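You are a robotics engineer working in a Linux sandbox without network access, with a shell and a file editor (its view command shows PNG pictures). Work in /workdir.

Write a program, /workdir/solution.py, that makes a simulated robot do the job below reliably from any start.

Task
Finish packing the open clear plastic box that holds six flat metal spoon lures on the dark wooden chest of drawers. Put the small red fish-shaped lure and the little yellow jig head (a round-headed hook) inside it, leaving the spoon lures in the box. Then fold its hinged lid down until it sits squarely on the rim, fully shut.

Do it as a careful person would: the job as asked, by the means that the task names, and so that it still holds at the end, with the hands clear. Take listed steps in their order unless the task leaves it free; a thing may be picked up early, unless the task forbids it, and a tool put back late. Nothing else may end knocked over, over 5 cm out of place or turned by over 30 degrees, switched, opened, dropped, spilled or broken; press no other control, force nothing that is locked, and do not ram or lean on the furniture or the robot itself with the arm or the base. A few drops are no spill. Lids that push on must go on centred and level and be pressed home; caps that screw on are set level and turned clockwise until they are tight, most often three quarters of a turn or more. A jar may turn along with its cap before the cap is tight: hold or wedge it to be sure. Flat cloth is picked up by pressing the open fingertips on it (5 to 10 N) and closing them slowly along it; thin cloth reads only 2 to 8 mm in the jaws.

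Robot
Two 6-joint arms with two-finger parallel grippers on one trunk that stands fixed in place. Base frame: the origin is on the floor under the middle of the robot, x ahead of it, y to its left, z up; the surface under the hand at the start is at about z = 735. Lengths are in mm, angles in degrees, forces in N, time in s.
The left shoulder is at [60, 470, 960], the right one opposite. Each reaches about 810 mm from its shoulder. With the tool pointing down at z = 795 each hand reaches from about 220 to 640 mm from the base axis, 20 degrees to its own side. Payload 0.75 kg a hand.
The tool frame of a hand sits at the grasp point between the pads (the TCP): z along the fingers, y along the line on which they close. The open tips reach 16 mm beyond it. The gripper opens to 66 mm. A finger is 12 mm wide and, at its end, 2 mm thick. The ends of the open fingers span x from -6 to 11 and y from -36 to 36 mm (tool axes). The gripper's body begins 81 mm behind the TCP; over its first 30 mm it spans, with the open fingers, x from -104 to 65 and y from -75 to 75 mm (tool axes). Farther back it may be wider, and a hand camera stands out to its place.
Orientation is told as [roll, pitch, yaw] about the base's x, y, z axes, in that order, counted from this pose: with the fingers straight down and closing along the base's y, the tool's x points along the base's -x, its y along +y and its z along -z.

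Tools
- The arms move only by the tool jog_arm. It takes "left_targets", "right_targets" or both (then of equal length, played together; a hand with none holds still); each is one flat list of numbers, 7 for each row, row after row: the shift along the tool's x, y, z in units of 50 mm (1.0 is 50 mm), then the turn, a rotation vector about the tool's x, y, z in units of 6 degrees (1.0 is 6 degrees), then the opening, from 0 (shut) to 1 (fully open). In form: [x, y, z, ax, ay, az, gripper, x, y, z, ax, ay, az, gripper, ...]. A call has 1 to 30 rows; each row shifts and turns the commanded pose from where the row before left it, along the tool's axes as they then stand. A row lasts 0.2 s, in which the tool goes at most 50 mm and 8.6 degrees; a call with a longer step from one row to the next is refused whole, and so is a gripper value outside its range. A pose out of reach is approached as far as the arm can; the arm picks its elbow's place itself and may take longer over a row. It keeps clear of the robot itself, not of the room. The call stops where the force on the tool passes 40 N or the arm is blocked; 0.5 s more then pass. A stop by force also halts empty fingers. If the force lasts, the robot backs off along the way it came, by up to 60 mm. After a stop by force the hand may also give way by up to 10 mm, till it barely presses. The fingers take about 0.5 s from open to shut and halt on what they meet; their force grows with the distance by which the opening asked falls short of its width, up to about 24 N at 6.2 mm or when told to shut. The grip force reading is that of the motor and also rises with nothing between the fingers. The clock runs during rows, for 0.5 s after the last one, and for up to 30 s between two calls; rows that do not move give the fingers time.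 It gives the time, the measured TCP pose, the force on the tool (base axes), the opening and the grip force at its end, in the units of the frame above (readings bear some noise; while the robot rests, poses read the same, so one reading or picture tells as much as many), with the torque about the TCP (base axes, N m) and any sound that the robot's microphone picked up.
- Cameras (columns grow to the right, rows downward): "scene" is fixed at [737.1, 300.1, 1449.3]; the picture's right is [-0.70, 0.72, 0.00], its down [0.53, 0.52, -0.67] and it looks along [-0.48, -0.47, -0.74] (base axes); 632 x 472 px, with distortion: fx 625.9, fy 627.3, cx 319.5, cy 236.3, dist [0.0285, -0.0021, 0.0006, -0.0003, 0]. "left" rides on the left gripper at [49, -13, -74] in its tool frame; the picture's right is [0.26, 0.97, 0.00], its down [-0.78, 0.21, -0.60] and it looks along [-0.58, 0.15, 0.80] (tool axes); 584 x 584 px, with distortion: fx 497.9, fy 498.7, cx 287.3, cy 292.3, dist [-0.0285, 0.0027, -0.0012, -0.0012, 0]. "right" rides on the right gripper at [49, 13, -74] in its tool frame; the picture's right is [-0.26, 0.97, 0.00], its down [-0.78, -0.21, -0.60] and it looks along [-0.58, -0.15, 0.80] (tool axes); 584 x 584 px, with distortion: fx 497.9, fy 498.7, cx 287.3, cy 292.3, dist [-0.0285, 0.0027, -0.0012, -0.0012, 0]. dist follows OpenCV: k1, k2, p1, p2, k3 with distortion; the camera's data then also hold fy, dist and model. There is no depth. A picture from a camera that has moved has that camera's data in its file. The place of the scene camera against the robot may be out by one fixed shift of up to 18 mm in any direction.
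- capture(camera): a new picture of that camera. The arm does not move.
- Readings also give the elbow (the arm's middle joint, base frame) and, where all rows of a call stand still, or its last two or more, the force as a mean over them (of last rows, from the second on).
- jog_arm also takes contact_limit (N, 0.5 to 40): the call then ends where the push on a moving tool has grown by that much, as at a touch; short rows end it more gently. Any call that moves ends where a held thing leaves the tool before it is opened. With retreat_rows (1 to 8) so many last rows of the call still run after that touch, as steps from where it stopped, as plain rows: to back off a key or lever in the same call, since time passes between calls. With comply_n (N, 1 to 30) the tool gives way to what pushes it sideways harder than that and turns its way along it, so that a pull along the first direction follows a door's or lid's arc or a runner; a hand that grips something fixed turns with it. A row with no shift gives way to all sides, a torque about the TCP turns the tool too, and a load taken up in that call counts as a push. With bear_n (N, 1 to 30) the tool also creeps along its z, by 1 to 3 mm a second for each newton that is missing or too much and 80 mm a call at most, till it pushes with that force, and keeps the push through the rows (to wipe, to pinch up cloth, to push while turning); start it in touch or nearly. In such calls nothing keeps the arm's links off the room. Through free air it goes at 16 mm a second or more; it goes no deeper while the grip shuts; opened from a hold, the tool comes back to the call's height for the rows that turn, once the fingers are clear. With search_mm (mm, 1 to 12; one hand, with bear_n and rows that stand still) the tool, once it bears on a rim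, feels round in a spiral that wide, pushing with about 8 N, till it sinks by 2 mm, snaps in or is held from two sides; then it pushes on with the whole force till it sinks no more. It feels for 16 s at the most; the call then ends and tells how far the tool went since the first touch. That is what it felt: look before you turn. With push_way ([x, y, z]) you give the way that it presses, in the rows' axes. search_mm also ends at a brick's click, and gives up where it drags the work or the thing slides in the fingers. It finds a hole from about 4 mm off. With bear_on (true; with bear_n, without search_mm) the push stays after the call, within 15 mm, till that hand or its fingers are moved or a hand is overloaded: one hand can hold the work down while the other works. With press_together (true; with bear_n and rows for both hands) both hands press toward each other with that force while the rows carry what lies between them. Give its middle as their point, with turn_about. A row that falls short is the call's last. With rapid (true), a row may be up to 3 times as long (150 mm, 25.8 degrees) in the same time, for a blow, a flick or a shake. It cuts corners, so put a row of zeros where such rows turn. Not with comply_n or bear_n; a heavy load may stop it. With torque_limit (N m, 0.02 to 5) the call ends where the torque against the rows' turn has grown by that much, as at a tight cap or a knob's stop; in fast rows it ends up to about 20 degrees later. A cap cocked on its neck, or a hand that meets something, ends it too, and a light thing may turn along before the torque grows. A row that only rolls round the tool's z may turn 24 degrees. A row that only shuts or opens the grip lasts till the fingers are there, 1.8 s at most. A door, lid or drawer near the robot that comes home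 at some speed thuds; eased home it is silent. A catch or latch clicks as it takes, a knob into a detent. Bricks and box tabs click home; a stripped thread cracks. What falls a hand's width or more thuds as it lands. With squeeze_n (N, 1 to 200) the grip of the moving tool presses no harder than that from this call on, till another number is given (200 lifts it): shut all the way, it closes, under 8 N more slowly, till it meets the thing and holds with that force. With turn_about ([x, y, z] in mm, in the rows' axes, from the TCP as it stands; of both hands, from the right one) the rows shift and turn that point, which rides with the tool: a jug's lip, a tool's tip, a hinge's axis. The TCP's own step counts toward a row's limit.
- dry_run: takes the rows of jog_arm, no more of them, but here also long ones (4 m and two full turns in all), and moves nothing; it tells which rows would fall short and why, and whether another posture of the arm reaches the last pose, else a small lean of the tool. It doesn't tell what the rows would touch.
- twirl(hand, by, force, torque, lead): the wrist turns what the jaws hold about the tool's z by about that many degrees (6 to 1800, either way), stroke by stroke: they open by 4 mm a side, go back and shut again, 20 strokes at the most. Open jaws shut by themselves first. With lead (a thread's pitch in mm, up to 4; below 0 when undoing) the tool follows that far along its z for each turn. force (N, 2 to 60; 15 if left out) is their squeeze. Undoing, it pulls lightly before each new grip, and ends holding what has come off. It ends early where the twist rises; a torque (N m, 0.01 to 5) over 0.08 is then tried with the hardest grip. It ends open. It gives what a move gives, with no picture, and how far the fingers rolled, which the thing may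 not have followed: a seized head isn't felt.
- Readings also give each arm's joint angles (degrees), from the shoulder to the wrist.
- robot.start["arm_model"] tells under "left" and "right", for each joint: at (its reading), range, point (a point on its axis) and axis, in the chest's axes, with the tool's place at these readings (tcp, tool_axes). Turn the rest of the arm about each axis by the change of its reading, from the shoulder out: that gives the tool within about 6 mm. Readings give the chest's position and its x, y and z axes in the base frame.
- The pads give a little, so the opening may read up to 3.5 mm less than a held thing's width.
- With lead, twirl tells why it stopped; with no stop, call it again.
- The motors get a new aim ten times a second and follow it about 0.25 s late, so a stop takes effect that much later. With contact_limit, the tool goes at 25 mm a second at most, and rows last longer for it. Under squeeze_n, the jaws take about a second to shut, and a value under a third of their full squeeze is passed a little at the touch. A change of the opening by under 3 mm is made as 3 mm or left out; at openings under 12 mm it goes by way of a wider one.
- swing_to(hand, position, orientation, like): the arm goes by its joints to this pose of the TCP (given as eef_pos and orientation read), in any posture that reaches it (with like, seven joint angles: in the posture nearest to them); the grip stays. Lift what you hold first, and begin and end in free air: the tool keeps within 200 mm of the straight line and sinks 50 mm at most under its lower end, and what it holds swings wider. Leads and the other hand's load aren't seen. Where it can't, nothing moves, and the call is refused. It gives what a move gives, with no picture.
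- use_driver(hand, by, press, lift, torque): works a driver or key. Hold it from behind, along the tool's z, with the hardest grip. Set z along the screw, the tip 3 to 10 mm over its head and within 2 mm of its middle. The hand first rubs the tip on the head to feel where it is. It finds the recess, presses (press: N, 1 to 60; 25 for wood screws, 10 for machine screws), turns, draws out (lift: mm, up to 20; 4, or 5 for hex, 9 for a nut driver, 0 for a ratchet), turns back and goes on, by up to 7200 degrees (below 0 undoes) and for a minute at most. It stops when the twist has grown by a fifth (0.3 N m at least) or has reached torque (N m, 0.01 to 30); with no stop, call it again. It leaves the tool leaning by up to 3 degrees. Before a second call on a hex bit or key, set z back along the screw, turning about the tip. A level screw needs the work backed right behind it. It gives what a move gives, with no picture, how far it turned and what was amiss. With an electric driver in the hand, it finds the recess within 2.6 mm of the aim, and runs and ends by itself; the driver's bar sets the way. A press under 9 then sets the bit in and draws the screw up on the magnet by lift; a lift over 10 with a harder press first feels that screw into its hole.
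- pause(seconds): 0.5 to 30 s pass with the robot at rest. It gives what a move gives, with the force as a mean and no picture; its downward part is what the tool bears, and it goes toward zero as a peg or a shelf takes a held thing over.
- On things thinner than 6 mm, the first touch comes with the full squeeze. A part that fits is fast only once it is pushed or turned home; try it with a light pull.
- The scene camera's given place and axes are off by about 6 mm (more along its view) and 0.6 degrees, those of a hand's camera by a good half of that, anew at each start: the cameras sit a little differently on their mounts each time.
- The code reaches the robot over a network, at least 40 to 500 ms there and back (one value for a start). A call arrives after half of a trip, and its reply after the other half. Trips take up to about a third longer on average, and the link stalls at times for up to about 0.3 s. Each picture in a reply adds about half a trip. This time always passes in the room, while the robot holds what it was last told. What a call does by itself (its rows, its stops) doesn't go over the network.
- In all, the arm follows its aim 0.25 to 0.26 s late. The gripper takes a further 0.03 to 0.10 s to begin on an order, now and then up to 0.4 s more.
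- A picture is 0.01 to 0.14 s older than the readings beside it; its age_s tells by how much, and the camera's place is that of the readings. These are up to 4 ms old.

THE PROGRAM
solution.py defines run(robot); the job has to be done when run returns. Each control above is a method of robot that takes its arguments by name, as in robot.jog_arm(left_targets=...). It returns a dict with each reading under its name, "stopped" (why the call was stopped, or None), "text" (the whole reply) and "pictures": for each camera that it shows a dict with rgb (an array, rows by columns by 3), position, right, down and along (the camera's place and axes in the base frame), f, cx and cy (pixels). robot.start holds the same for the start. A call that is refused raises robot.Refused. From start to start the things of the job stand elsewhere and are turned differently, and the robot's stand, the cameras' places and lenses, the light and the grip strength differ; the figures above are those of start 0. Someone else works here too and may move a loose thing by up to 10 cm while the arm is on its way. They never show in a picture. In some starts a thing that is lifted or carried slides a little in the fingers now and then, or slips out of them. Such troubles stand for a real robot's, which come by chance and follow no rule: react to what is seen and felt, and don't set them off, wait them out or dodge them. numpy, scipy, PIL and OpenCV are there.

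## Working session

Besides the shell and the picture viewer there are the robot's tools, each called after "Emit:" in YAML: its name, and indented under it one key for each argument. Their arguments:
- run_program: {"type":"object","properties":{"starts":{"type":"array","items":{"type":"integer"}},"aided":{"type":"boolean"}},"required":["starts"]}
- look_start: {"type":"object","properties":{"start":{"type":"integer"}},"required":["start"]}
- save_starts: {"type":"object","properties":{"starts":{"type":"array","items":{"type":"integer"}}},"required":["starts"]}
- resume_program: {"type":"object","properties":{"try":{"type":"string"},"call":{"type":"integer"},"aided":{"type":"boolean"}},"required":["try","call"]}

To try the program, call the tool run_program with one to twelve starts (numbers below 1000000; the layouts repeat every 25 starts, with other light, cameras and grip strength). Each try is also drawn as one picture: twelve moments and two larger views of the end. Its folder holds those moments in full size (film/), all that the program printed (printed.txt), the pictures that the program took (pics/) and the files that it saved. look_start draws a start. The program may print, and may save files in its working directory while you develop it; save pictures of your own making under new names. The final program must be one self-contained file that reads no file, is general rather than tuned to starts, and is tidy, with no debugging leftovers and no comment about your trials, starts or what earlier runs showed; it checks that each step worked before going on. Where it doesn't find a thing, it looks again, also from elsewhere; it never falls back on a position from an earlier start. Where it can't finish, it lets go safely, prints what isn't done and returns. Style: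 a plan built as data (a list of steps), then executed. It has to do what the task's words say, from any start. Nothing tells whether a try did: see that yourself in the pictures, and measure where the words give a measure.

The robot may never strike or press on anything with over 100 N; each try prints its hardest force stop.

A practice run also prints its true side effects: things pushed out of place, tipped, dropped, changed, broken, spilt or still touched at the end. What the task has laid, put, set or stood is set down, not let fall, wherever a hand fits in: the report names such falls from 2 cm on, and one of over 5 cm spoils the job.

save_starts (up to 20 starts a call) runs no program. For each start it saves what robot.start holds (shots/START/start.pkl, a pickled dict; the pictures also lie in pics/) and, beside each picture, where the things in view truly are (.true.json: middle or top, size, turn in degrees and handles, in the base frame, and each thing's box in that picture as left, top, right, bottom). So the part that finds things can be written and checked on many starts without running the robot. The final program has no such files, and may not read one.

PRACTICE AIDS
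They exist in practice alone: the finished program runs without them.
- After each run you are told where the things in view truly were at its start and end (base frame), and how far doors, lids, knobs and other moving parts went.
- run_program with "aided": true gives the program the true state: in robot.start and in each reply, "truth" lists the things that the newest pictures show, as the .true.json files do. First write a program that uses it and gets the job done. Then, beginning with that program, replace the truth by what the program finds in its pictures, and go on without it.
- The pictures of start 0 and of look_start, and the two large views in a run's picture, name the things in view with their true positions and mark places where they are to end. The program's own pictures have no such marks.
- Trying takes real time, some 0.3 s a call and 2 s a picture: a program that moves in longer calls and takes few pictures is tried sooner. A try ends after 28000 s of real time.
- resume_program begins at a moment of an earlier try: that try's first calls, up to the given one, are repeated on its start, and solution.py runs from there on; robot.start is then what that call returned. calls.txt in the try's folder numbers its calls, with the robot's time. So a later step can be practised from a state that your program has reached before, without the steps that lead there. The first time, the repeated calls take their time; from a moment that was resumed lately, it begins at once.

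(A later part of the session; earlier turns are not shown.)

Emit:
run_program:
  starts: [200,201,202,203,205,207,209,210,212,213,216,217]
  aided: false

```text
start 200: the program ran to its end; ended at 288 s after 169 calls; force stops 1, the hardest at 47 N; side effects: none; picture: runs/018_start200/film.png
truly, at the start (base frame, mm): red crankbait middle [444.0, 38.0, 744.0], turned -15.0 degrees; clear lure box top [485.0, -90.0, 738.0], turned -80.0 degrees; yellow jig head middle [414.0, -236.0, 744.0], turned -132.0 degrees; clear lure box lid middle [561.0, -77.0, 853.0], turned to 100.0 degrees (shut 0.0, open 110.0); silver spoon lure middle [443.0, -57.0, 741.0], turned -79.0 degrees; silver spoon lure middle [478.0, -50.0, 741.0], turned -81.0 degrees; clear lure box middle [485.0, -90.0, 760.0], turned -80.0 degrees; silver spoon lure middle [513.0, -44.0, 741.0], turned -83.0 degrees; line counter middle [480.0, -270.0, 754.0], turned 20.0 degrees; split shot tin lid middle [610.0, 65.0, 761.0], turned 0.0 degrees; fishing magazine middle [470.0, -305.0, 737.0], turned -3.0 degrees; gold spoon lure middle [458.0, -136.0, 741.0], turned -80.0 degrees; lip balm middle [523.0, -344.0, 747.0], turned -114.0 degrees; yellow cap middle [451.0, -512.0, 774.0], turned -62.0 degrees; gold spoon lure middle [492.0, -129.0, 741.0], turned -77.0 degrees; split shot tin middle [610.0, 65.0, 750.0], turned 0.0 degrees
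truly, at the end (base frame, mm): red crankbait middle [522.0, -55.0, 749.0], turned -50.0 degrees; clear lure box top [508.0, -81.0, 738.0], turned -73.0 degrees; clear lure box lid middle [506.0, -82.0, 787.0], turned to -0.0 degrees (shut 0.0, open 110.0); line counter middle [482.0, -271.0, 754.0], turned 19.0 degrees; fishing magazine middle [472.0, -306.0, 737.0], turned -3.0 degrees; yellow cap middle [451.0, -512.0, 774.0], turned -62.0 degrees; lip balm middle [525.0, -346.0, 747.0], turned -114.0 degrees; gold spoon lure middle [484.0, -130.0, 741.0], turned -74.0 degrees; gold spoon lure middle [517.0, -120.0, 741.0], turned -71.0 degrees; clear lure box middle [508.0, -81.0, 760.0], turned -73.0 degrees; silver spoon lure middle [462.0, -53.0, 741.0], turned -72.0 degrees; gold spoon lure middle [551.0, -111.0, 741.0], turned -75.0 degrees
truly, parts that move: clear lure box lid turns from 0 (shut) to 110 (open) degrees: 100 at the start, -0 to 100.1 on the way, -0 at the end; camping lantern power button slides from 0 (shut) to 3 (open) mm: -0 at the start, -0 to -0 on the way, -0 at the end; top chest drawer slides from 0 (shut) to 285 (open) mm: 0 at the start, 0 to 0 on the way, 0 at the end; black spinning reel crank turns from 0 (shut) to 360 (open) degrees: 0.5 at the start, 0.5 to 0.5 on the way, 0.5 at the end
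Trying to put the jig head into the box: the right arm stopped: stopped in row 8 (right hand): the held thing left the tool; the commanded pose is now the measured one.
Trying to put the jig head into the box: the fingers do not come to the jig head.
Trying to put the jig head into the box: the fingers do not come to the jig head.
Trying to put the jig head into the box: the right arm stopped: stopped in row 5 (right hand): the force on the tool passed its limit at 47 N (the readings are from after the stop); the commanded pose is now the measured one.
Done: both lures are in the box and its lid is shut.

start 201: the program ran to its end; ended at 68 s after 45 calls; force stops 0; side effects: none; picture: runs/018_start201/film.png
truly, at the start (base frame, mm): red crankbait middle [361.0, 60.0, 744.0], turned 19.0 degrees; clear lure box top [385.0, -90.0, 738.0], turned -80.0 degrees; yellow jig head middle [313.0, -225.0, 744.0], turned -109.0 degrees; clear lure box lid middle [461.0, -77.0, 853.0], turned to 100.0 degrees (shut 0.0, open 110.0); silver spoon lure middle [378.0, -50.0, 741.0], turned -81.0 degrees; split shot tin lid middle [510.0, 65.0, 761.0], turned 0.0 degrees; silver spoon lure middle [343.0, -57.0, 741.0], turned -79.0 degrees; silver spoon lure middle [413.0, -44.0, 741.0], turned -83.0 degrees; clear lure box middle [385.0, -90.0, 760.0], turned -80.0 degrees; camping lantern power button middle [561.0, 23.0, 791.0], slid to -0.0 (shut 0.0, open 3.0); split shot tin middle [510.0, 65.0, 750.0], turned 0.0 degrees; camping lantern middle [600.0, 45.0, 836.0], turned -60.0 degrees; gold spoon lure middle [392.0, -129.0, 741.0], turned -77.0 degrees; gold spoon lure middle [358.0, -136.0, 741.0], turned -80.0 degrees; gold spoon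 lure middle [426.0, -123.0, 741.0], turned -81.0 degrees; line counter middle [380.0, -270.0, 754.0], turned 20.0 degrees
truly, at the end (base frame, mm): red crankbait middle [422.0, 32.0, 744.0], turned 20.0 degrees; clear lure box top [385.0, -90.0, 738.0], turned -80.0 degrees; yellow jig head middle [313.0, -225.0, 744.0], turned -109.0 degrees; clear lure box lid middle [461.0, -77.0, 853.0], turned to 100.0 degrees (shut 0.0, open 110.0); line counter middle [380.0, -270.0, 754.0], turned 20.0 degrees; fishing magazine middle [370.0, -305.0, 737.0], turned -3.0 degrees; yellow cap middle [351.0, -512.0, 774.0], turned -62.0 degrees; lip balm middle [423.0, -344.0, 747.0], turned -114.0 degrees; gold spoon lure middle [358.0, -136.0, 741.0], turned -80.0 degrees; gold spoon lure middle [392.0, -129.0, 741.0], turned -77.0 degrees; gold spoon lure middle [426.0, -123.0, 741.0], turned -81.0 degrees; clear lure box middle [385.0, -90.0, 760.0], turned -80.0 degrees; red owl figurine middle [600.0, -350.0, 782.0], turned -55.0 degrees; knots book middle [593.0, -480.0, 797.0], turned 84.0 degrees; pond life book middle [589.0, -480.0, 776.0], turned 88.0 degrees; silver spoon lure middle [343.0, -57.0, 741.0], turned -79.0 degrees
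truly, parts that move: clear lure box lid turns from 0 (shut) to 110 (open) degrees: 100 at the start, 100 to 100 on the way, 100 at the end; camping lantern power button slides from 0 (shut) to 3 (open) mm: -0 at the start, -0 to -0 on the way, -0 at the end
Trying to put the red lure into the box: the red lure is out of sight.
Trying to put the red lure into the box: no clear grip on the red lure.
Trying to put the red lure into the box: no clear grip on the red lure.
Trying to put the red lure into the box: no clear grip on the red lure.
Trying to put the red lure into the box: no clear grip on the red lure.
Trying to put the red lure into the box: no clear grip on the red lure.
Trying to put the red lure into the box: no clear grip on the red lure.
Trying to put the red lure into the box: no clear grip on the red lure.
Not done: put the red lure into the box; put the jig head into the box; shut the lid

start 202: the program ran to its end; ended at 199 s after 91 calls; force stops 0; side effects: none; picture: runs/018_start202/film.png
truly, at the start (base frame, mm): red crankbait middle [444.0, 76.0, 744.0], turned -44.0 degrees; clear lure box top [485.0, -90.0, 738.0], turned -80.0 degrees; yellow jig head middle [408.0, -345.0, 744.0], turned 49.0 degrees; clear lure box lid middle [561.0, -77.0, 853.0], turned to 100.0 degrees (shut 0.0, open 110.0); silver spoon lure middle [443.0, -57.0, 741.0], turned -79.0 degrees; silver spoon lure middle [478.0, -50.0, 741.0], turned -81.0 degrees; silver spoon lure middle [513.0, -44.0, 741.0], turned -83.0 degrees; clear lure box middle [485.0, -90.0, 760.0], turned -80.0 degrees; split shot tin lid middle [610.0, 65.0, 761.0], turned 0.0 degrees; gold spoon lure middle [458.0, -136.0, 741.0], turned -80.0 degrees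; split shot tin middle [610.0, 65.0, 750.0], turned 0.0 degrees; gold spoon lure middle [492.0, -129.0, 741.0], turned -77.0 degrees; gold spoon lure middle [526.0, -123.0, 741.0], turned -81.0 degrees; camping lantern power button middle [661.0, 23.0, 791.0], slid to -0.0 (shut 0.0, open 3.0); camping lantern middle [700.0, 45.0, 836.0], turned -60.0 degrees
truly, at the end (base frame, mm): red crankbait middle [468.0, -72.0, 749.0], turned -71.0 degrees; clear lure box top [485.0, -90.0, 738.0], turned -80.0 degrees; clear lure box lid middle [483.0, -90.0, 787.0], turned to -0.0 degrees (shut 0.0, open 110.0); line counter middle [480.0, -270.0, 754.0], turned 20.0 degrees; fishing magazine middle [470.0, -305.0, 737.0], turned -3.0 degrees; yellow cap middle [451.0, -512.0, 774.0], turned -62.0 degrees; lip balm middle [523.0, -344.0, 747.0], turned -114.0 degrees; gold spoon lure middle [458.0, -136.0, 741.0], turned -80.0 degrees; gold spoon lure middle [492.0, -129.0, 741.0], turned -77.0 degrees; clear lure box middle [485.0, -90.0, 760.0], turned -80.0 degrees; gold spoon lure middle [526.0, -123.0, 741.0], turned -81.0 degrees; silver spoon lure middle [444.0, -57.0, 741.0], turned -79.0 degrees; silver spoon lure middle [478.0, -50.0, 741.0], turned -81.0 degrees
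truly, parts that move: clear lure box lid turns from 0 (shut) to 110 (open) degrees: 100 at the start, -0 to 100 on the way, -0 at the end; camping lantern power button slides from 0 (shut) to 3 (open) mm: -0 at the start, -0 to -0 on the way, -0 at the end; top chest drawer slides from 0 (shut) to 285 (open) mm: 0 at the start, 0 to 0 on the way, 0 at the end; black spinning reel crank turns from 0 (shut) to 360 (open) degrees: 0.5 at the start, 0.5 to 0.5 on the way, 0.5 at the end
Done: both lures are in the box and its lid is shut.

start 203: the program ran to its end; ended at 161 s after 90 calls; force stops 0; side effects: none; picture: runs/018_start203/film.png
truly, at the start (base frame, mm): red crankbait middle [404.0, 53.0, 744.0], turned 5.0 degrees; clear lure box top [385.0, -90.0, 738.0], turned -80.0 degrees; yellow jig head middle [313.0, -278.0, 744.0], turned -123.0 degrees; clear lure box lid middle [461.0, -77.0, 853.0], turned to 100.0 degrees (shut 0.0, open 110.0); split shot tin lid middle [510.0, 65.0, 761.0], turned 0.0 degrees; silver spoon lure middle [378.0, -50.0, 741.0], turned -81.0 degrees; silver spoon lure middle [343.0, -57.0, 741.0], turned -79.0 degrees; silver spoon lure middle [413.0, -44.0, 741.0], turned -83.0 degrees; clear lure box middle [385.0, -90.0, 760.0], turned -80.0 degrees; camping lantern power button middle [561.0, 23.0, 791.0], slid to -0.0 (shut 0.0, open 3.0); split shot tin middle [510.0, 65.0, 750.0], turned 0.0 degrees; camping lantern middle [600.0, 45.0, 836.0], turned -60.0 degrees; gold spoon lure middle [392.0, -129.0, 741.0], turned -77.0 degrees; gold spoon lure middle [358.0, -136.0, 741.0], turned -80.0 degrees; gold spoon lure middle [426.0, -123.0, 741.0], turned -81.0 degrees; line counter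 middle [380.0, -270.0, 754.0], turned 20.0 degrees
truly, at the end (base frame, mm): red crankbait middle [362.0, -60.0, 747.0], turned -80.0 degrees; clear lure box lid middle [384.0, -88.0, 787.0], turned to -0.0 degrees (shut 0.0, open 110.0); line counter middle [380.0, -270.0, 754.0], turned 20.0 degrees; fishing magazine middle [370.0, -305.0, 737.0], turned -3.0 degrees; lip balm middle [424.0, -344.0, 747.0], turned -115.0 degrees; yellow cap middle [351.0, -512.0, 774.0], turned -62.0 degrees; gold spoon lure middle [359.0, -134.0, 741.0], turned -80.0 degrees; gold spoon lure middle [392.0, -128.0, 741.0], turned -77.0 degrees; gold spoon lure middle [427.0, -122.0, 741.0], turned -82.0 degrees; clear lure box middle [386.0, -88.0, 760.0], turned -80.0 degrees; red owl figurine middle [600.0, -350.0, 782.0], turned -55.0 degrees; knots book middle [593.0, -480.0, 797.0], turned 84.0 degrees; silver spoon lure middle [344.0, -55.0, 741.0], turned -79.0 degrees; pond life book middle [589.0, -480.0, 776.0], turned 88.0 degrees; silver spoon lure middle [379.0, -48.0, 741.0], turned -81.0 degrees; wild game book middle [585.0, -480.0, 749.0], turned 92.0 degrees
truly, parts that move: clear lure box lid turns from 0 (shut) to 110 (open) degrees: 100 at the start, -0 to 100 on the way, -0 at the end; camping lantern power button slides from 0 (shut) to 3 (open) mm: -0 at the start, -0 to -0 on the way, -0 at the end; top chest drawer slides from 0 (shut) to 285 (open) mm: 0 at the start, 0 to 0 on the way, 0 at the end; black spinning reel crank turns from 0 (shut) to 360 (open) degrees: 0.5 at the start, 0.5 to 0.5 on the way, 0.5 at the end
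Done: both lures are in the box and its lid is shut.

start 205: the program ran to its end; ended at 164 s after 85 calls; force stops 0; side effects: none; picture: runs/018_start205/film.png
truly, at the start (base frame, mm): red crankbait middle [430.0, 71.0, 744.0], turned -14.0 degrees; clear lure box top [435.0, -90.0, 738.0], turned -80.0 degrees; yellow jig head middle [369.0, -301.0, 744.0], turned 98.0 degrees; clear lure box lid middle [511.0, -77.0, 853.0], turned to 100.0 degrees (shut 0.0, open 110.0); silver spoon lure middle [393.0, -57.0, 741.0], turned -79.0 degrees; silver spoon lure middle [428.0, -50.0, 741.0], turned -81.0 degrees; clear lure box middle [435.0, -90.0, 760.0], turned -80.0 degrees; silver spoon lure middle [463.0, -44.0, 741.0], turned -83.0 degrees; split shot tin lid middle [560.0, 65.0, 761.0], turned 0.0 degrees; gold spoon lure middle [408.0, -136.0, 741.0], turned -80.0 degrees; line counter middle [430.0, -270.0, 754.0], turned 20.0 degrees; gold spoon lure middle [442.0, -129.0, 741.0], turned -77.0 degrees; gold spoon lure middle [476.0, -123.0, 741.0], turned -81.0 degrees; camping lantern power button middle [611.0, 23.0, 791.0], slid to -0.0 (shut 0.0, open 3.0); split shot tin middle [560.0, 65.0, 750.0], turned 0.0 degrees; fishing magazine middle [420.0, -305.0, 737.0], turned -3.0 degrees
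truly, at the end (base frame, mm): red crankbait middle [413.0, -63.0, 747.0], turned -83.0 degrees; clear lure box top [435.0, -90.0, 738.0], turned -80.0 degrees; clear lure box lid middle [433.0, -90.0, 787.0], turned to -0.0 degrees (shut 0.0, open 110.0); line counter middle [428.0, -271.0, 754.0], turned 20.0 degrees; fishing magazine middle [417.0, -306.0, 737.0], turned -3.0 degrees; yellow cap middle [401.0, -512.0, 774.0], turned -62.0 degrees; lip balm middle [471.0, -345.0, 747.0], turned -115.0 degrees; gold spoon lure middle [408.0, -135.0, 741.0], turned -80.0 degrees; gold spoon lure middle [442.0, -129.0, 741.0], turned -77.0 degrees; clear lure box middle [435.0, -90.0, 760.0], turned -80.0 degrees; silver spoon lure middle [393.0, -57.0, 741.0], turned -79.0 degrees; knots book middle [643.0, -480.0, 797.0], turned 84.0 degrees; red owl figurine middle [650.0, -350.0, 782.0], turned -55.0 degrees; silver spoon lure middle [429.0, -50.0, 741.0], turned -83.0 degrees; pond life book middle [639.0, -480.0, 776.0], turned 88.0 degrees; silver spoon lure middle [463.0, -44.0, 741.0], turned -83.0 degrees
truly, parts that move: clear lure box lid turns from 0 (shut) to 110 (open) degrees: 100 at the start, -0 to 100 on the way, -0 at the end; camping lantern power button slides from 0 (shut) to 3 (open) mm: -0 at the start, -0 to -0 on the way, -0 at the end; top chest drawer slides from 0 (shut) to 285 (open) mm: 0 at the start, 0 to 0 on the way, 0 at the end; black spinning reel crank turns from 0 (shut) to 360 (open) degrees: 0.5 at the start, 0.5 to 0.5 on the way, 0.5 at the end
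Done: both lures are in the box and its lid is shut.

start 207: the program ran to its end; ended at 169 s after 92 calls; force stops 0; side effects: none; picture: runs/018_start207/film.png
truly, at the start (base frame, mm): red crankbait middle [429.0, 102.0, 744.0], turned 13.0 degrees; clear lure box top [435.0, -90.0, 738.0], turned -80.0 degrees; yellow jig head middle [379.0, -353.0, 744.0], turned -60.0 degrees; clear lure box lid middle [511.0, -77.0, 853.0], turned to 100.0 degrees (shut 0.0, open 110.0); line counter middle [430.0, -270.0, 754.0], turned 20.0 degrees; gold spoon lure middle [408.0, -136.0, 741.0], turned -80.0 degrees; silver spoon lure middle [393.0, -57.0, 741.0], turned -79.0 degrees; fishing magazine middle [420.0, -305.0, 737.0], turned -3.0 degrees; gold spoon lure middle [442.0, -129.0, 741.0], turned -77.0 degrees; silver spoon lure middle [428.0, -50.0, 741.0], turned -81.0 degrees; clear lure box middle [435.0, -90.0, 760.0], turned -80.0 degrees; silver spoon lure middle [463.0, -44.0, 741.0], turned -83.0 degrees; gold spoon lure middle [476.0, -123.0, 741.0], turned -81.0 degrees; lip balm middle [473.0, -344.0, 747.0], turned -114.0 degrees; split shot tin lid middle [560.0, 65.0, 761.0], turned 0.0 degrees; split shot tin middle [560.0, 65.0, 750.0], turned 0.0 degrees
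truly, at the end (base frame, mm): red crankbait middle [412.0, -54.0, 747.0], turned -78.0 degrees; clear lure box lid middle [434.0, -89.0, 787.0], turned to -0.0 degrees (shut 0.0, open 110.0); line counter middle [430.0, -270.0, 754.0], turned 20.0 degrees; fishing magazine middle [420.0, -305.0, 737.0], turned -3.0 degrees; yellow cap middle [401.0, -512.0, 774.0], turned -62.0 degrees; lip balm middle [473.0, -344.0, 747.0], turned -114.0 degrees; gold spoon lure middle [409.0, -134.0, 741.0], turned -80.0 degrees; clear lure box middle [436.0, -88.0, 760.0], turned -80.0 degrees; silver spoon lure middle [394.0, -56.0, 741.0], turned -78.0 degrees; red owl figurine middle [650.0, -350.0, 782.0], turned -55.0 degrees; knots book middle [643.0, -480.0, 797.0], turned 84.0 degrees; silver spoon lure middle [429.0, -49.0, 741.0], turned -82.0 degrees; pond life book middle [639.0, -480.0, 776.0], turned 88.0 degrees; silver spoon lure middle [464.0, -43.0, 741.0], turned -83.0 degrees
truly, parts that move: clear lure box lid turns from 0 (shut) to 110 (open) degrees: 100 at the start, -0 to 100 on the way, -0 at the end; camping lantern power button slides from 0 (shut) to 3 (open) mm: -0 at the start, -0 to -0 on the way, -0 at the end; top chest drawer slides from 0 (shut) to 285 (open) mm: 0 at the start, 0 to 0 on the way, 0 at the end; black spinning reel crank turns from 0 (shut) to 360 (open) degrees: 0.5 at the start, 0.5 to 0.5 on the way, 0.5 at the end
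Trying to put the red lure into the box: the red lure is out of sight.
Done: both lures are in the box and its lid is shut.

start 209: the program ran to its end; ended at 176 s after 82 calls; force stops 0; side effects: none; picture: runs/018_start209/film.png
truly, at the start (base frame, mm): red crankbait middle [412.0, 66.0, 744.0], turned 166.0 degrees; clear lure box top [435.0, -90.0, 738.0], turned -80.0 degrees; yellow jig head middle [386.0, -234.0, 744.0], turned 0.0 degrees; clear lure box lid middle [511.0, -77.0, 853.0], turned to 100.0 degrees (shut 0.0, open 110.0); line counter middle [430.0, -270.0, 754.0], turned 20.0 degrees; gold spoon lure middle [408.0, -136.0, 741.0], turned -80.0 degrees; gold spoon lure middle [442.0, -129.0, 741.0], turned -77.0 degrees; fishing magazine middle [420.0, -305.0, 737.0], turned -3.0 degrees; clear lure box middle [435.0, -90.0, 760.0], turned -80.0 degrees; gold spoon lure middle [476.0, -123.0, 741.0], turned -81.0 degrees; silver spoon lure middle [393.0, -57.0, 741.0], turned -79.0 degrees; silver spoon lure middle [428.0, -50.0, 741.0], turned -81.0 degrees; lip balm middle [473.0, -344.0, 747.0], turned -114.0 degrees; silver spoon lure middle [463.0, -44.0, 741.0], turned -83.0 degrees; split shot tin lid middle [560.0, 65.0, 761.0], turned 0.0 degrees; split shot tin middle [560.0, 65.0, 750.0], turned 0.0 degrees
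truly, at the end (base frame, mm): red crankbait middle [413.0, -65.0, 747.0], turned -86.0 degrees; clear lure box lid middle [433.0, -90.0, 787.0], turned to -0.0 degrees (shut 0.0, open 110.0); line counter middle [430.0, -269.0, 754.0], turned 20.0 degrees; yellow cap middle [401.0, -512.0, 774.0], turned -62.0 degrees; fishing magazine middle [420.0, -303.0, 737.0], turned -4.0 degrees; lip balm middle [473.0, -343.0, 747.0], turned -115.0 degrees; gold spoon lure middle [408.0, -136.0, 741.0], turned -80.0 degrees; clear lure box middle [435.0, -90.0, 760.0], turned -80.0 degrees; gold spoon lure middle [476.0, -123.0, 741.0], turned -81.0 degrees; silver spoon lure middle [393.0, -57.0, 741.0], turned -79.0 degrees; knots book middle [643.0, -480.0, 797.0], turned 84.0 degrees; red owl figurine middle [650.0, -350.0, 782.0], turned -55.0 degrees; silver spoon lure middle [428.0, -50.0, 741.0], turned -81.0 degrees; pond life book middle [639.0, -480.0, 776.0], turned 88.0 degrees; wild game book middle [635.0, -480.0, 749.0], turned 92.0 degrees; silver spoon lure middle [463.0, -44.0, 741.0], turned -83.0 degrees
truly, parts that move: clear lure box lid turns from 0 (shut) to 110 (open) degrees: 100 at the start, -0 to 100 on the way, -0 at the end; black spinning reel crank turns from 0 (shut) to 360 (open) degrees: 0.5 at the start, 0.5 to 0.5 on the way, 0.5 at the end; camping lantern power button slides from 0 (shut) to 3 (open) mm: -0 at the start, -0 to -0 on the way, -0 at the end; top chest drawer slides from 0 (shut) to 285 (open) mm: 0 at the start, 0 to 0 on the way, 0 at the end
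Done: both lures are in the box and its lid is shut.

start 210: the program ran to its end; ended at 180 s after 91 calls; force stops 0; side effects: none; picture: runs/018_start210/film.png
truly, at the start (base frame, mm): red crankbait middle [448.0, 108.0, 744.0], turned 87.0 degrees; clear lure box top [435.0, -90.0, 738.0], turned -80.0 degrees; yellow jig head middle [376.0, -353.0, 744.0], turned -64.0 degrees; clear lure box lid middle [511.0, -77.0, 853.0], turned to 100.0 degrees (shut 0.0, open 110.0); silver spoon lure middle [393.0, -57.0, 741.0], turned -79.0 degrees; silver spoon lure middle [428.0, -50.0, 741.0], turned -81.0 degrees; silver spoon lure middle [463.0, -44.0, 741.0], turned -83.0 degrees; clear lure box middle [435.0, -90.0, 760.0], turned -80.0 degrees; split shot tin lid middle [560.0, 65.0, 761.0], turned 0.0 degrees; split shot tin middle [560.0, 65.0, 750.0], turned 0.0 degrees; camping lantern power button middle [611.0, 23.0, 791.0], slid to -0.0 (shut 0.0, open 3.0); gold spoon lure middle [408.0, -136.0, 741.0], turned -80.0 degrees; gold spoon lure middle [442.0, -129.0, 741.0], turned -77.0 degrees; gold spoon lure middle [476.0, -123.0, 741.0], turned -81.0 degrees; camping lantern middle [650.0, 45.0, 836.0], turned -60.0 degrees; line counter middle [430.0, -270.0, 754.0], turned 20.0 degrees
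truly, at the end (base frame, mm): red crankbait middle [414.0, -62.0, 747.0], turned -74.0 degrees; clear lure box top [436.0, -88.0, 738.0], turned -80.0 degrees; clear lure box lid middle [434.0, -88.0, 787.0], turned to -0.0 degrees (shut 0.0, open 110.0); line counter middle [431.0, -269.0, 754.0], turned 20.0 degrees; fishing magazine middle [421.0, -304.0, 737.0], turned -3.0 degrees; yellow cap middle [401.0, -512.0, 774.0], turned -62.0 degrees; lip balm middle [474.0, -344.0, 747.0], turned -114.0 degrees; gold spoon lure middle [409.0, -134.0, 741.0], turned -80.0 degrees; gold spoon lure middle [442.0, -128.0, 741.0], turned -77.0 degrees; clear lure box middle [436.0, -88.0, 760.0], turned -80.0 degrees; gold spoon lure middle [476.0, -122.0, 741.0], turned -81.0 degrees; red owl figurine middle [650.0, -350.0, 782.0], turned -55.0 degrees; knots book middle [643.0, -480.0, 797.0], turned 84.0 degrees; silver spoon lure middle [428.0, -49.0, 741.0], turned -81.0 degrees; pond life book middle [639.0, -480.0, 776.0], turned 88.0 degrees; silver spoon lure middle [463.0, -43.0, 741.0], turned -83.0 degrees
truly, parts that move: clear lure box lid turns from 0 (shut) to 110 (open) degrees: 100 at the start, -0 to 100 on the way, -0 at the end; camping lantern power button slides from 0 (shut) to 3 (open) mm: -0 at the start, -0 to -0 on the way, -0 at the end; top chest drawer slides from 0 (shut) to 285 (open) mm: 0 at the start, 0 to 0 on the way, 0 at the end; black spinning reel crank turns from 0 (shut) to 360 (open) degrees: 0.5 at the start, 0.5 to 0.5 on the way, 0.5 at the end
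Trying to put the red lure into the box: the red lure is out of sight.
Done: both lures are in the box and its lid is shut.

start 212: the program ran to its end; ended at 203 s after 101 calls; force stops 0; side effects: none; picture: runs/018_start212/film.png
truly, at the start (base frame, mm): red crankbait middle [373.0, 105.0, 744.0], turned -116.0 degrees; clear lure box top [435.0, -90.0, 738.0], turned -80.0 degrees; yellow jig head middle [350.0, -345.0, 744.0], turned -127.0 degrees; clear lure box lid middle [511.0, -77.0, 853.0], turned to 100.0 degrees (shut 0.0, open 110.0); silver spoon lure middle [393.0, -57.0, 741.0], turned -79.0 degrees; silver spoon lure middle [428.0, -50.0, 741.0], turned -81.0 degrees; clear lure box middle [435.0, -90.0, 760.0], turned -80.0 degrees; silver spoon lure middle [463.0, -44.0, 741.0], turned -83.0 degrees; gold spoon lure middle [408.0, -136.0, 741.0], turned -80.0 degrees; gold spoon lure middle [442.0, -129.0, 741.0], turned -77.0 degrees; split shot tin lid middle [560.0, 65.0, 761.0], turned 0.0 degrees; gold spoon lure middle [476.0, -123.0, 741.0], turned -81.0 degrees; split shot tin middle [560.0, 65.0, 750.0], turned 0.0 degrees; line counter middle [430.0, -270.0, 754.0], turned 20.0 degrees; camping lantern power button middle [611.0, 23.0, 791.0], slid to -0.0 (shut 0.0, open 3.0); fishing magazine middle [420.0, -305.0, 737.0], turned -3.0 degrees
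truly, at the end (base frame, mm): red crankbait middle [411.0, -61.0, 747.0], turned -87.0 degrees; clear lure box top [435.0, -90.0, 738.0], turned -80.0 degrees; clear lure box lid middle [433.0, -90.0, 787.0], turned to -0.0 degrees (shut 0.0, open 110.0); line counter middle [433.0, -270.0, 754.0], turned 21.0 degrees; fishing magazine middle [424.0, -306.0, 737.0], turned -2.0 degrees; yellow cap middle [401.0, -512.0, 774.0], turned -62.0 degrees; lip balm middle [478.0, -344.0, 747.0], turned -113.0 degrees; gold spoon lure middle [408.0, -135.0, 741.0], turned -80.0 degrees; gold spoon lure middle [442.0, -129.0, 741.0], turned -77.0 degrees; clear lure box middle [435.0, -90.0, 760.0], turned -80.0 degrees; gold spoon lure middle [476.0, -123.0, 741.0], turned -82.0 degrees; silver spoon lure middle [393.0, -57.0, 741.0], turned -79.0 degrees; silver spoon lure middle [428.0, -50.0, 741.0], turned -82.0 degrees; red owl figurine middle [650.0, -350.0, 782.0], turned -55.0 degrees; knots book middle [643.0, -480.0, 797.0], turned 84.0 degrees; pond life book middle [639.0, -480.0, 776.0], turned 88.0 degrees
truly, parts that move: clear lure box lid turns from 0 (shut) to 110 (open) degrees: 100 at the start, -0 to 100 on the way, -0 at the end; camping lantern power button slides from 0 (shut) to 3 (open) mm: -0 at the start, -0 to -0 on the way, -0 at the end; top chest drawer slides from 0 (shut) to 285 (open) mm: 0 at the start, 0 to 0 on the way, 0 at the end; black spinning reel crank turns from 0 (shut) to 360 (open) degrees: 0.5 at the start, 0.5 to 0.5 on the way, 0.5 at the end
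Trying to put the red lure into the box: the red lure is out of sight.
Done: both lures are in the box and its lid is shut.

start 213: the program ran to its end; ended at 179 s after 84 calls; force stops 0; side effects: none; picture: runs/018_start213/film.png
truly, at the start (base frame, mm): red crankbait middle [409.0, 104.0, 744.0], turned 105.0 degrees; clear lure box top [435.0, -90.0, 738.0], turned -80.0 degrees; yellow jig head middle [356.0, -320.0, 744.0], turned 85.0 degrees; clear lure box lid middle [511.0, -77.0, 853.0], turned to 100.0 degrees (shut 0.0, open 110.0); line counter middle [430.0, -270.0, 754.0], turned 20.0 degrees; gold spoon lure middle [408.0, -136.0, 741.0], turned -80.0 degrees; silver spoon lure middle [393.0, -57.0, 741.0], turned -79.0 degrees; silver spoon lure middle [428.0, -50.0, 741.0], turned -81.0 degrees; gold spoon lure middle [442.0, -129.0, 741.0], turned -77.0 degrees; clear lure box middle [435.0, -90.0, 760.0], turned -80.0 degrees; fishing magazine middle [420.0, -305.0, 737.0], turned -3.0 degrees; silver spoon lure middle [463.0, -44.0, 741.0], turned -83.0 degrees; gold spoon lure middle [476.0, -123.0, 741.0], turned -81.0 degrees; split shot tin lid middle [560.0, 65.0, 761.0], turned 0.0 degrees; lip balm middle [473.0, -344.0, 747.0], turned -114.0 degrees; split shot tin middle [560.0, 65.0, 750.0], turned 0.0 degrees
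truly, at the end (base frame, mm): red crankbait middle [410.0, -62.0, 747.0], turned -86.0 degrees; clear lure box top [436.0, -90.0, 738.0], turned -80.0 degrees; clear lure box lid middle [434.0, -90.0, 787.0], turned to -0.0 degrees (shut 0.0, open 110.0); line counter middle [431.0, -270.0, 754.0], turned 20.0 degrees; fishing magazine middle [421.0, -305.0, 737.0], turned -3.0 degrees; yellow cap middle [401.0, -512.0, 774.0], turned -62.0 degrees; lip balm middle [475.0, -344.0, 747.0], turned -114.0 degrees; gold spoon lure middle [408.0, -135.0, 741.0], turned -80.0 degrees; gold spoon lure middle [442.0, -129.0, 741.0], turned -77.0 degrees; clear lure box middle [436.0, -90.0, 760.0], turned -80.0 degrees; gold spoon lure middle [476.0, -123.0, 741.0], turned -82.0 degrees; silver spoon lure middle [390.0, -58.0, 741.0], turned -78.0 degrees; silver spoon lure middle [433.0, -50.0, 741.0], turned -83.0 degrees; red owl figurine middle [650.0, -350.0, 782.0], turned -55.0 degrees; knots book middle [643.0, -480.0, 797.0], turned 84.0 degrees; pond life book middle [639.0, -480.0, 776.0], turned 88.0 degrees
truly, parts that move: clear lure box lid turns from 0 (shut) to 110 (open) degrees: 100 at the start, -0 to 100 on the way, -0 at the end; camping lantern power button slides from 0 (shut) to 3 (open) mm: -0 at the start, -0 to -0 on the way, -0 at the end; top chest drawer slides from 0 (shut) to 285 (open) mm: 0 at the start, 0 to 0 on the way, 0 at the end; black spinning reel crank turns from 0 (shut) to 360 (open) degrees: 0.5 at the start, 0.5 to 0.5 on the way, 0.5 at the end
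Done: both lures are in the box and its lid is shut.

start 216: the program ran to its end; ended at 163 s after 88 calls; force stops 0; side effects: none; picture: runs/018_start216/film.png
truly, at the start (base frame, mm): red crankbait middle [386.0, 112.0, 744.0], turned 15.0 degrees; clear lure box top [435.0, -90.0, 738.0], turned -80.0 degrees; yellow jig head middle [369.0, -284.0, 744.0], turned -112.0 degrees; clear lure box lid middle [511.0, -77.0, 853.0], turned to 100.0 degrees (shut 0.0, open 110.0); line counter middle [430.0, -270.0, 754.0], turned 20.0 degrees; silver spoon lure middle [393.0, -57.0, 741.0], turned -79.0 degrees; gold spoon lure middle [408.0, -136.0, 741.0], turned -80.0 degrees; fishing magazine middle [420.0, -305.0, 737.0], turned -3.0 degrees; silver spoon lure middle [428.0, -50.0, 741.0], turned -81.0 degrees; gold spoon lure middle [442.0, -129.0, 741.0], turned -77.0 degrees; clear lure box middle [435.0, -90.0, 760.0], turned -80.0 degrees; lip balm middle [473.0, -344.0, 747.0], turned -114.0 degrees; gold spoon lure middle [476.0, -123.0, 741.0], turned -81.0 degrees; silver spoon lure middle [463.0, -44.0, 741.0], turned -83.0 degrees; split shot tin lid middle [560.0, 65.0, 761.0], turned 0.0 degrees; split shot tin middle [560.0, 65.0, 750.0], turned 0.0 degrees
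truly, at the end (base frame, mm): red crankbait middle [406.0, -43.0, 747.0], turned 102.0 degrees; clear lure box lid middle [434.0, -90.0, 787.0], turned to -0.0 degrees (shut 0.0, open 110.0); line counter middle [429.0, -269.0, 754.0], turned 20.0 degrees; yellow cap middle [401.0, -512.0, 774.0], turned -62.0 degrees; fishing magazine middle [419.0, -304.0, 737.0], turned -3.0 degrees; lip balm middle [472.0, -343.0, 747.0], turned -114.0 degrees; gold spoon lure middle [408.0, -135.0, 741.0], turned -80.0 degrees; clear lure box middle [436.0, -89.0, 760.0], turned -80.0 degrees; silver spoon lure middle [390.0, -57.0, 741.0], turned -79.0 degrees; knots book middle [643.0, -480.0, 797.0], turned 84.0 degrees; red owl figurine middle [650.0, -350.0, 782.0], turned -55.0 degrees; pond life book middle [639.0, -480.0, 776.0], turned 88.0 degrees; silver spoon lure middle [431.0, -49.0, 741.0], turned -82.0 degrees; wild game book middle [635.0, -480.0, 749.0], turned 92.0 degrees
truly, parts that move: clear lure box lid turns from 0 (shut) to 110 (open) degrees: 100 at the start, -0 to 100 on the way, -0 at the end; camping lantern power button slides from 0 (shut) to 3 (open) mm: -0 at the start, -0 to -0 on the way, -0 at the end; top chest drawer slides from 0 (shut) to 285 (open) mm: 0 at the start, 0 to 0 on the way, 0 at the end; black spinning reel crank turns from 0 (shut) to 360 (open) degrees: 0.5 at the start, 0.5 to 0.5 on the way, 0.5 at the end
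Done: both lures are in the box and its lid is shut.

start 217: the program ran to its end; ended at 177 s after 99 calls; force stops 0; side effects: none; picture: runs/018_start217/film.png
truly, at the start (base frame, mm): red crankbait middle [377.0, 83.0, 744.0], turned -54.0 degrees; clear lure box top [435.0, -90.0, 738.0], turned -80.0 degrees; yellow jig head middle [362.0, -238.0, 744.0], turned -172.0 degrees; clear lure box lid middle [511.0, -77.0, 853.0], turned to 100.0 degrees (shut 0.0, open 110.0); line counter middle [430.0, -270.0, 754.0], turned 20.0 degrees; fishing magazine middle [420.0, -305.0, 737.0], turned -3.0 degrees; lip balm middle [473.0, -344.0, 747.0], turned -114.0 degrees; gold spoon lure middle [408.0, -136.0, 741.0], turned -80.0 degrees; gold spoon lure middle [442.0, -129.0, 741.0], turned -77.0 degrees; gold spoon lure middle [476.0, -123.0, 741.0], turned -81.0 degrees; clear lure box middle [435.0, -90.0, 760.0], turned -80.0 degrees; yellow cap middle [401.0, -512.0, 774.0], turned -62.0 degrees; silver spoon lure middle [393.0, -57.0, 741.0], turned -79.0 degrees; silver spoon lure middle [428.0, -50.0, 741.0], turned -81.0 degrees; red owl figurine middle [650.0, -350.0, 782.0], turned -55.0 degrees; boar skull middle [669.0, -197.0, 822.0], turned -62.0 degrees
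truly, at the end (base frame, mm): red crankbait middle [411.0, -48.0, 747.0], turned 99.0 degrees; clear lure box lid middle [433.0, -91.0, 787.0], turned to -0.0 degrees (shut 0.0, open 110.0); line counter middle [432.0, -267.0, 754.0], turned 19.0 degrees; fishing magazine middle [421.0, -301.0, 737.0], turned -4.0 degrees; yellow cap middle [401.0, -512.0, 774.0], turned -62.0 degrees; lip balm middle [474.0, -341.0, 747.0], turned -106.0 degrees; gold spoon lure middle [408.0, -136.0, 741.0], turned -80.0 degrees; clear lure box middle [435.0, -91.0, 760.0], turned -80.0 degrees; silver spoon lure middle [393.0, -58.0, 741.0], turned -78.0 degrees; red owl figurine middle [650.0, -350.0, 782.0], turned -55.0 degrees; knots book middle [643.0, -480.0, 797.0], turned 84.0 degrees; pond life book middle [639.0, -480.0, 776.0], turned 88.0 degrees; silver spoon lure middle [463.0, -45.0, 741.0], turned -83.0 degrees; wild game book middle [635.0, -480.0, 749.0], turned 92.0 degrees
truly, parts that move: clear lure box lid turns from 0 (shut) to 110 (open) degrees: 100 at the start, -0 to 100.1 on the way, -0 at the end; camping lantern power button slides from 0 (shut) to 3 (open) mm: -0 at the start, -0 to -0 on the way, -0 at the end; top chest drawer slides from 0 (shut) to 285 (open) mm: 0 at the start, 0 to 0 on the way, 0 at the end; black spinning reel crank turns from 0 (shut) to 360 (open) degrees: 0.5 at the start, 0.5 to 0.5 on the way, 0.5 at the end
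Done: both lures are in the box and its lid is shut.
```

```bash
cd /workdir; cat dev/lib.py dev/v1.py dev/v2.py; ls runs/018_start200 runs/018_start200/film | head -40
```

```text
import pickle,json,sys,glob,os
for f in sorted(glob.glob('/workdir/src/[a-w]_*.py')): exec(compile(open(f).read(),f,'exec'))
np.set_printoptions(precision=2,suppress=True,linewidth=200)
def start(s): return pickle.load(open(f'/workdir/shots/{s}/start.pkl','rb'))
def truth(s):
    T={}
    for c in ('scene','left','right'):
        for t in json.load(open(f'/workdir/shots/{s}/pics/000_{c}.true.json'))['things']:
            if 'centre' in t: T[t['name']]=t
    return T
def bgr(v): return np.clip(v.rgb[:,:,::-1],0,255).astype(np.uint8).copy()
def sheet(ims,sz=290,out='/workdir/view/a.jpg',W=1750):
    ims=[cv2.resize(i,(sz,int(sz*i.shape[0]/i.shape[1])),interpolation=cv2.INTER_AREA if sz<i.shape[1] else cv2.INTER_CUBIC) for i in ims]
    h=max(i.shape[0] for i in ims); ims=[np.pad(i,((0,h-i.shape[0]),(0,0),(0,0))) for i in ims]
    n=min(len(ims),max(1,W//sz))
    while len(ims)%n: ims.append(np.zeros_like(ims[0]))
    cv2.imwrite(out,np.vstack([np.hstack(ims[i:i+n]) for i in range(0,len(ims),n)]),[1,90])
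def dots(im,uv,col=(0,255,0),r=1):
    for p in np.reshape(uv,(-1,2)):
        if np.abs(p).max()<5000: cv2.circle(im,(int(round(p[0]*16)),int(round(p[1]*16))),int(r*16),col,-1,cv2.LINE_AA,4)
def label(im,t,y=22): cv2.putText(im,str(t),(5,y),0,0.8,(0,255,255),2)
def shots(run): return [e for e in pickle.load(open(f'/workdir/runs/{run}/log.pkl','rb')) if e['kind']=='shot']
def tr(e,name):
    L=e['truth']['things'] if isinstance(e['truth'],dict) else e['truth']
    L=[t for t in L if t['name']==name and 'centre' in t]
    return L[0] if L else None
RUNS=['005_start%d'%i for i in (1,2,6,8,10,17)]
def nominal_mount(st,h):
    v=View(st['pictures'][h]); R=Rotation.from_euler('xyz',st[h+'_orientation'],degrees=True).as_matrix()@DOWN
    return (v.place-st[h+'_eef_pos'])@R,R.T@v.axes
def mounts(run):
    log=pickle.load(open(f'/workdir/runs/{run}/log.pkl','rb')); st=log[0]['r']; M={}
    for h in('left','right'):
        S=[(View(e['pic']),e['open']*66) for e in log if e['kind']=='shot' and e['tag']=='fingers' and e['hand']==h and e['open'] in(1,.5)]
        M[h]=fit_mount(S,*nominal_mount(st,h))
    return M
def hand_view(e,M):
    v=View(e['pic']); m=M[e['hand']]; mask_fingers(v,m,e['open']*66)
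    return v.moved(e['p']+e['R']@m[0],e['R']@m[1])
def load(run): return pickle.load(open(f'/workdir/runs/{run}/log.pkl','rb'))
def thing(truth,name):
    if truth is None: return None
    L=truth['things'] if isinstance(truth,dict) else truth
    L=[t for t in L if t['name']==name and 'centre' in t]
    return L[0] if L else None
def views(log,tags=None,raw=False):
    C={h:Chain(log[0]['r'],h) for h in('left','right')}
    for i,e in enumerate(log):
        if e['kind']!='capture' or (tags and e['tag'] not in tags): continue
        h=e['args']['camera']; v=View(e['r']['pictures'][h])
        if h=='scene': yield i,e,h,v,None,None; continue
        a=e['arms'][h]; p,R,_=C[h].forward(a['q'])
        if not raw: p,R=p+a['rise']*UP,a['twist']@R
        mask_fingers(v,a['mount'],a['width'])
        yield i,e,h,v.moved(p+R@a['mount'][0],R@a['mount'][1]),p,R
exec(open('/workdir/dev/lib.py').read())
log=load(sys.argv[1])
C={h:Chain(log[0]['r'],h) for h in('left','right')}
a,b=int(sys.argv[2]),int(sys.argv[3])
for i,e in enumerate(log):
    if not(a<=i<b) or i==0: continue
    r=e['r']; 
    h='left' if ('left_targets' in e['args'] or e['args'].get('hand')=='left' or e['args'].get('camera')=='left') else 'right'
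    s=f"{i} {r.get('clock',0):.0f} {e['kind'][:4]} {h[0]} {'/'.join(e['stack'][-2:])}"
    if e['kind']=='jog_arm':
        q=np.array(r[h+'_joint angles'])[C[h].joints]
        s+=f" n={len(e['args'][h+'_targets'])//7}"
        w=e['loc'].get('want')
        if w is not None:
            s+=f" dq={q-w} dp={(C[h].forward(q)[0]-C[h].forward(w)[0]).round(1)}"
        s+=f" w={r[h+'_width']} F={r[h+'_force']}"
    if 'off' in e['loc']: s+=f" off={e['loc']['off'].round(1)}"
    print(s)
exec(open('/workdir/dev/lib.py').read())
log=load(sys.argv[1]); ids=[int(x) for x in sys.argv[2].split(',')]
ims=[]
for i,e,h,v,p,R in views(log):
    if i not in ids: continue
    im=bgr(v); lure=JIG if e['loc'].get('lure')=='jig head' else CRANKBAIT
    if p is not None:
        w=e['arms'][h]['width']
        for a,b in finger_edges(w)[0]: dots(im,v.project(p+np.linspace(a,b,12)@R.T),(255,0,255))
        dots(im,v.project(p+R@PAD),(255,255,0),2)
        S=find_lure(v,lure,TABLE+lure.radius+2,6)
        for s in S[:1]:
            t=thing(e['r'].get('truth'),'yellow jig head' if lure is JIG else 'red crankbait')
            print(i,'place',s['place'],'yaw %.0f miss %.2f plain %.2f'%(s['yaw'],s['miss'],s['plain']),'tool',(s['place']-p)@R,'tcp',p,'z axis',R[:,2],'true',t and t['centre'])
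            dots(im,v.project(s['place']),(0,255,0),2)
    label(im,i); ims.append(im)
sheet(ims,int(sys.argv[3]) if len(sys.argv)>3 else 584)
runs/018_start200:
calls.txt
film
film.png
log.pkl
pics
printed.txt
solution.py

runs/018_start200/film:
00_0s.png
01_17s.png
02_35s.png
03_51s.png
04_72s.png
05_93s.png
06_112s.png
07_142s.png
08_167s.png
09_199s.png
10_256s.png
11_288s.png
```

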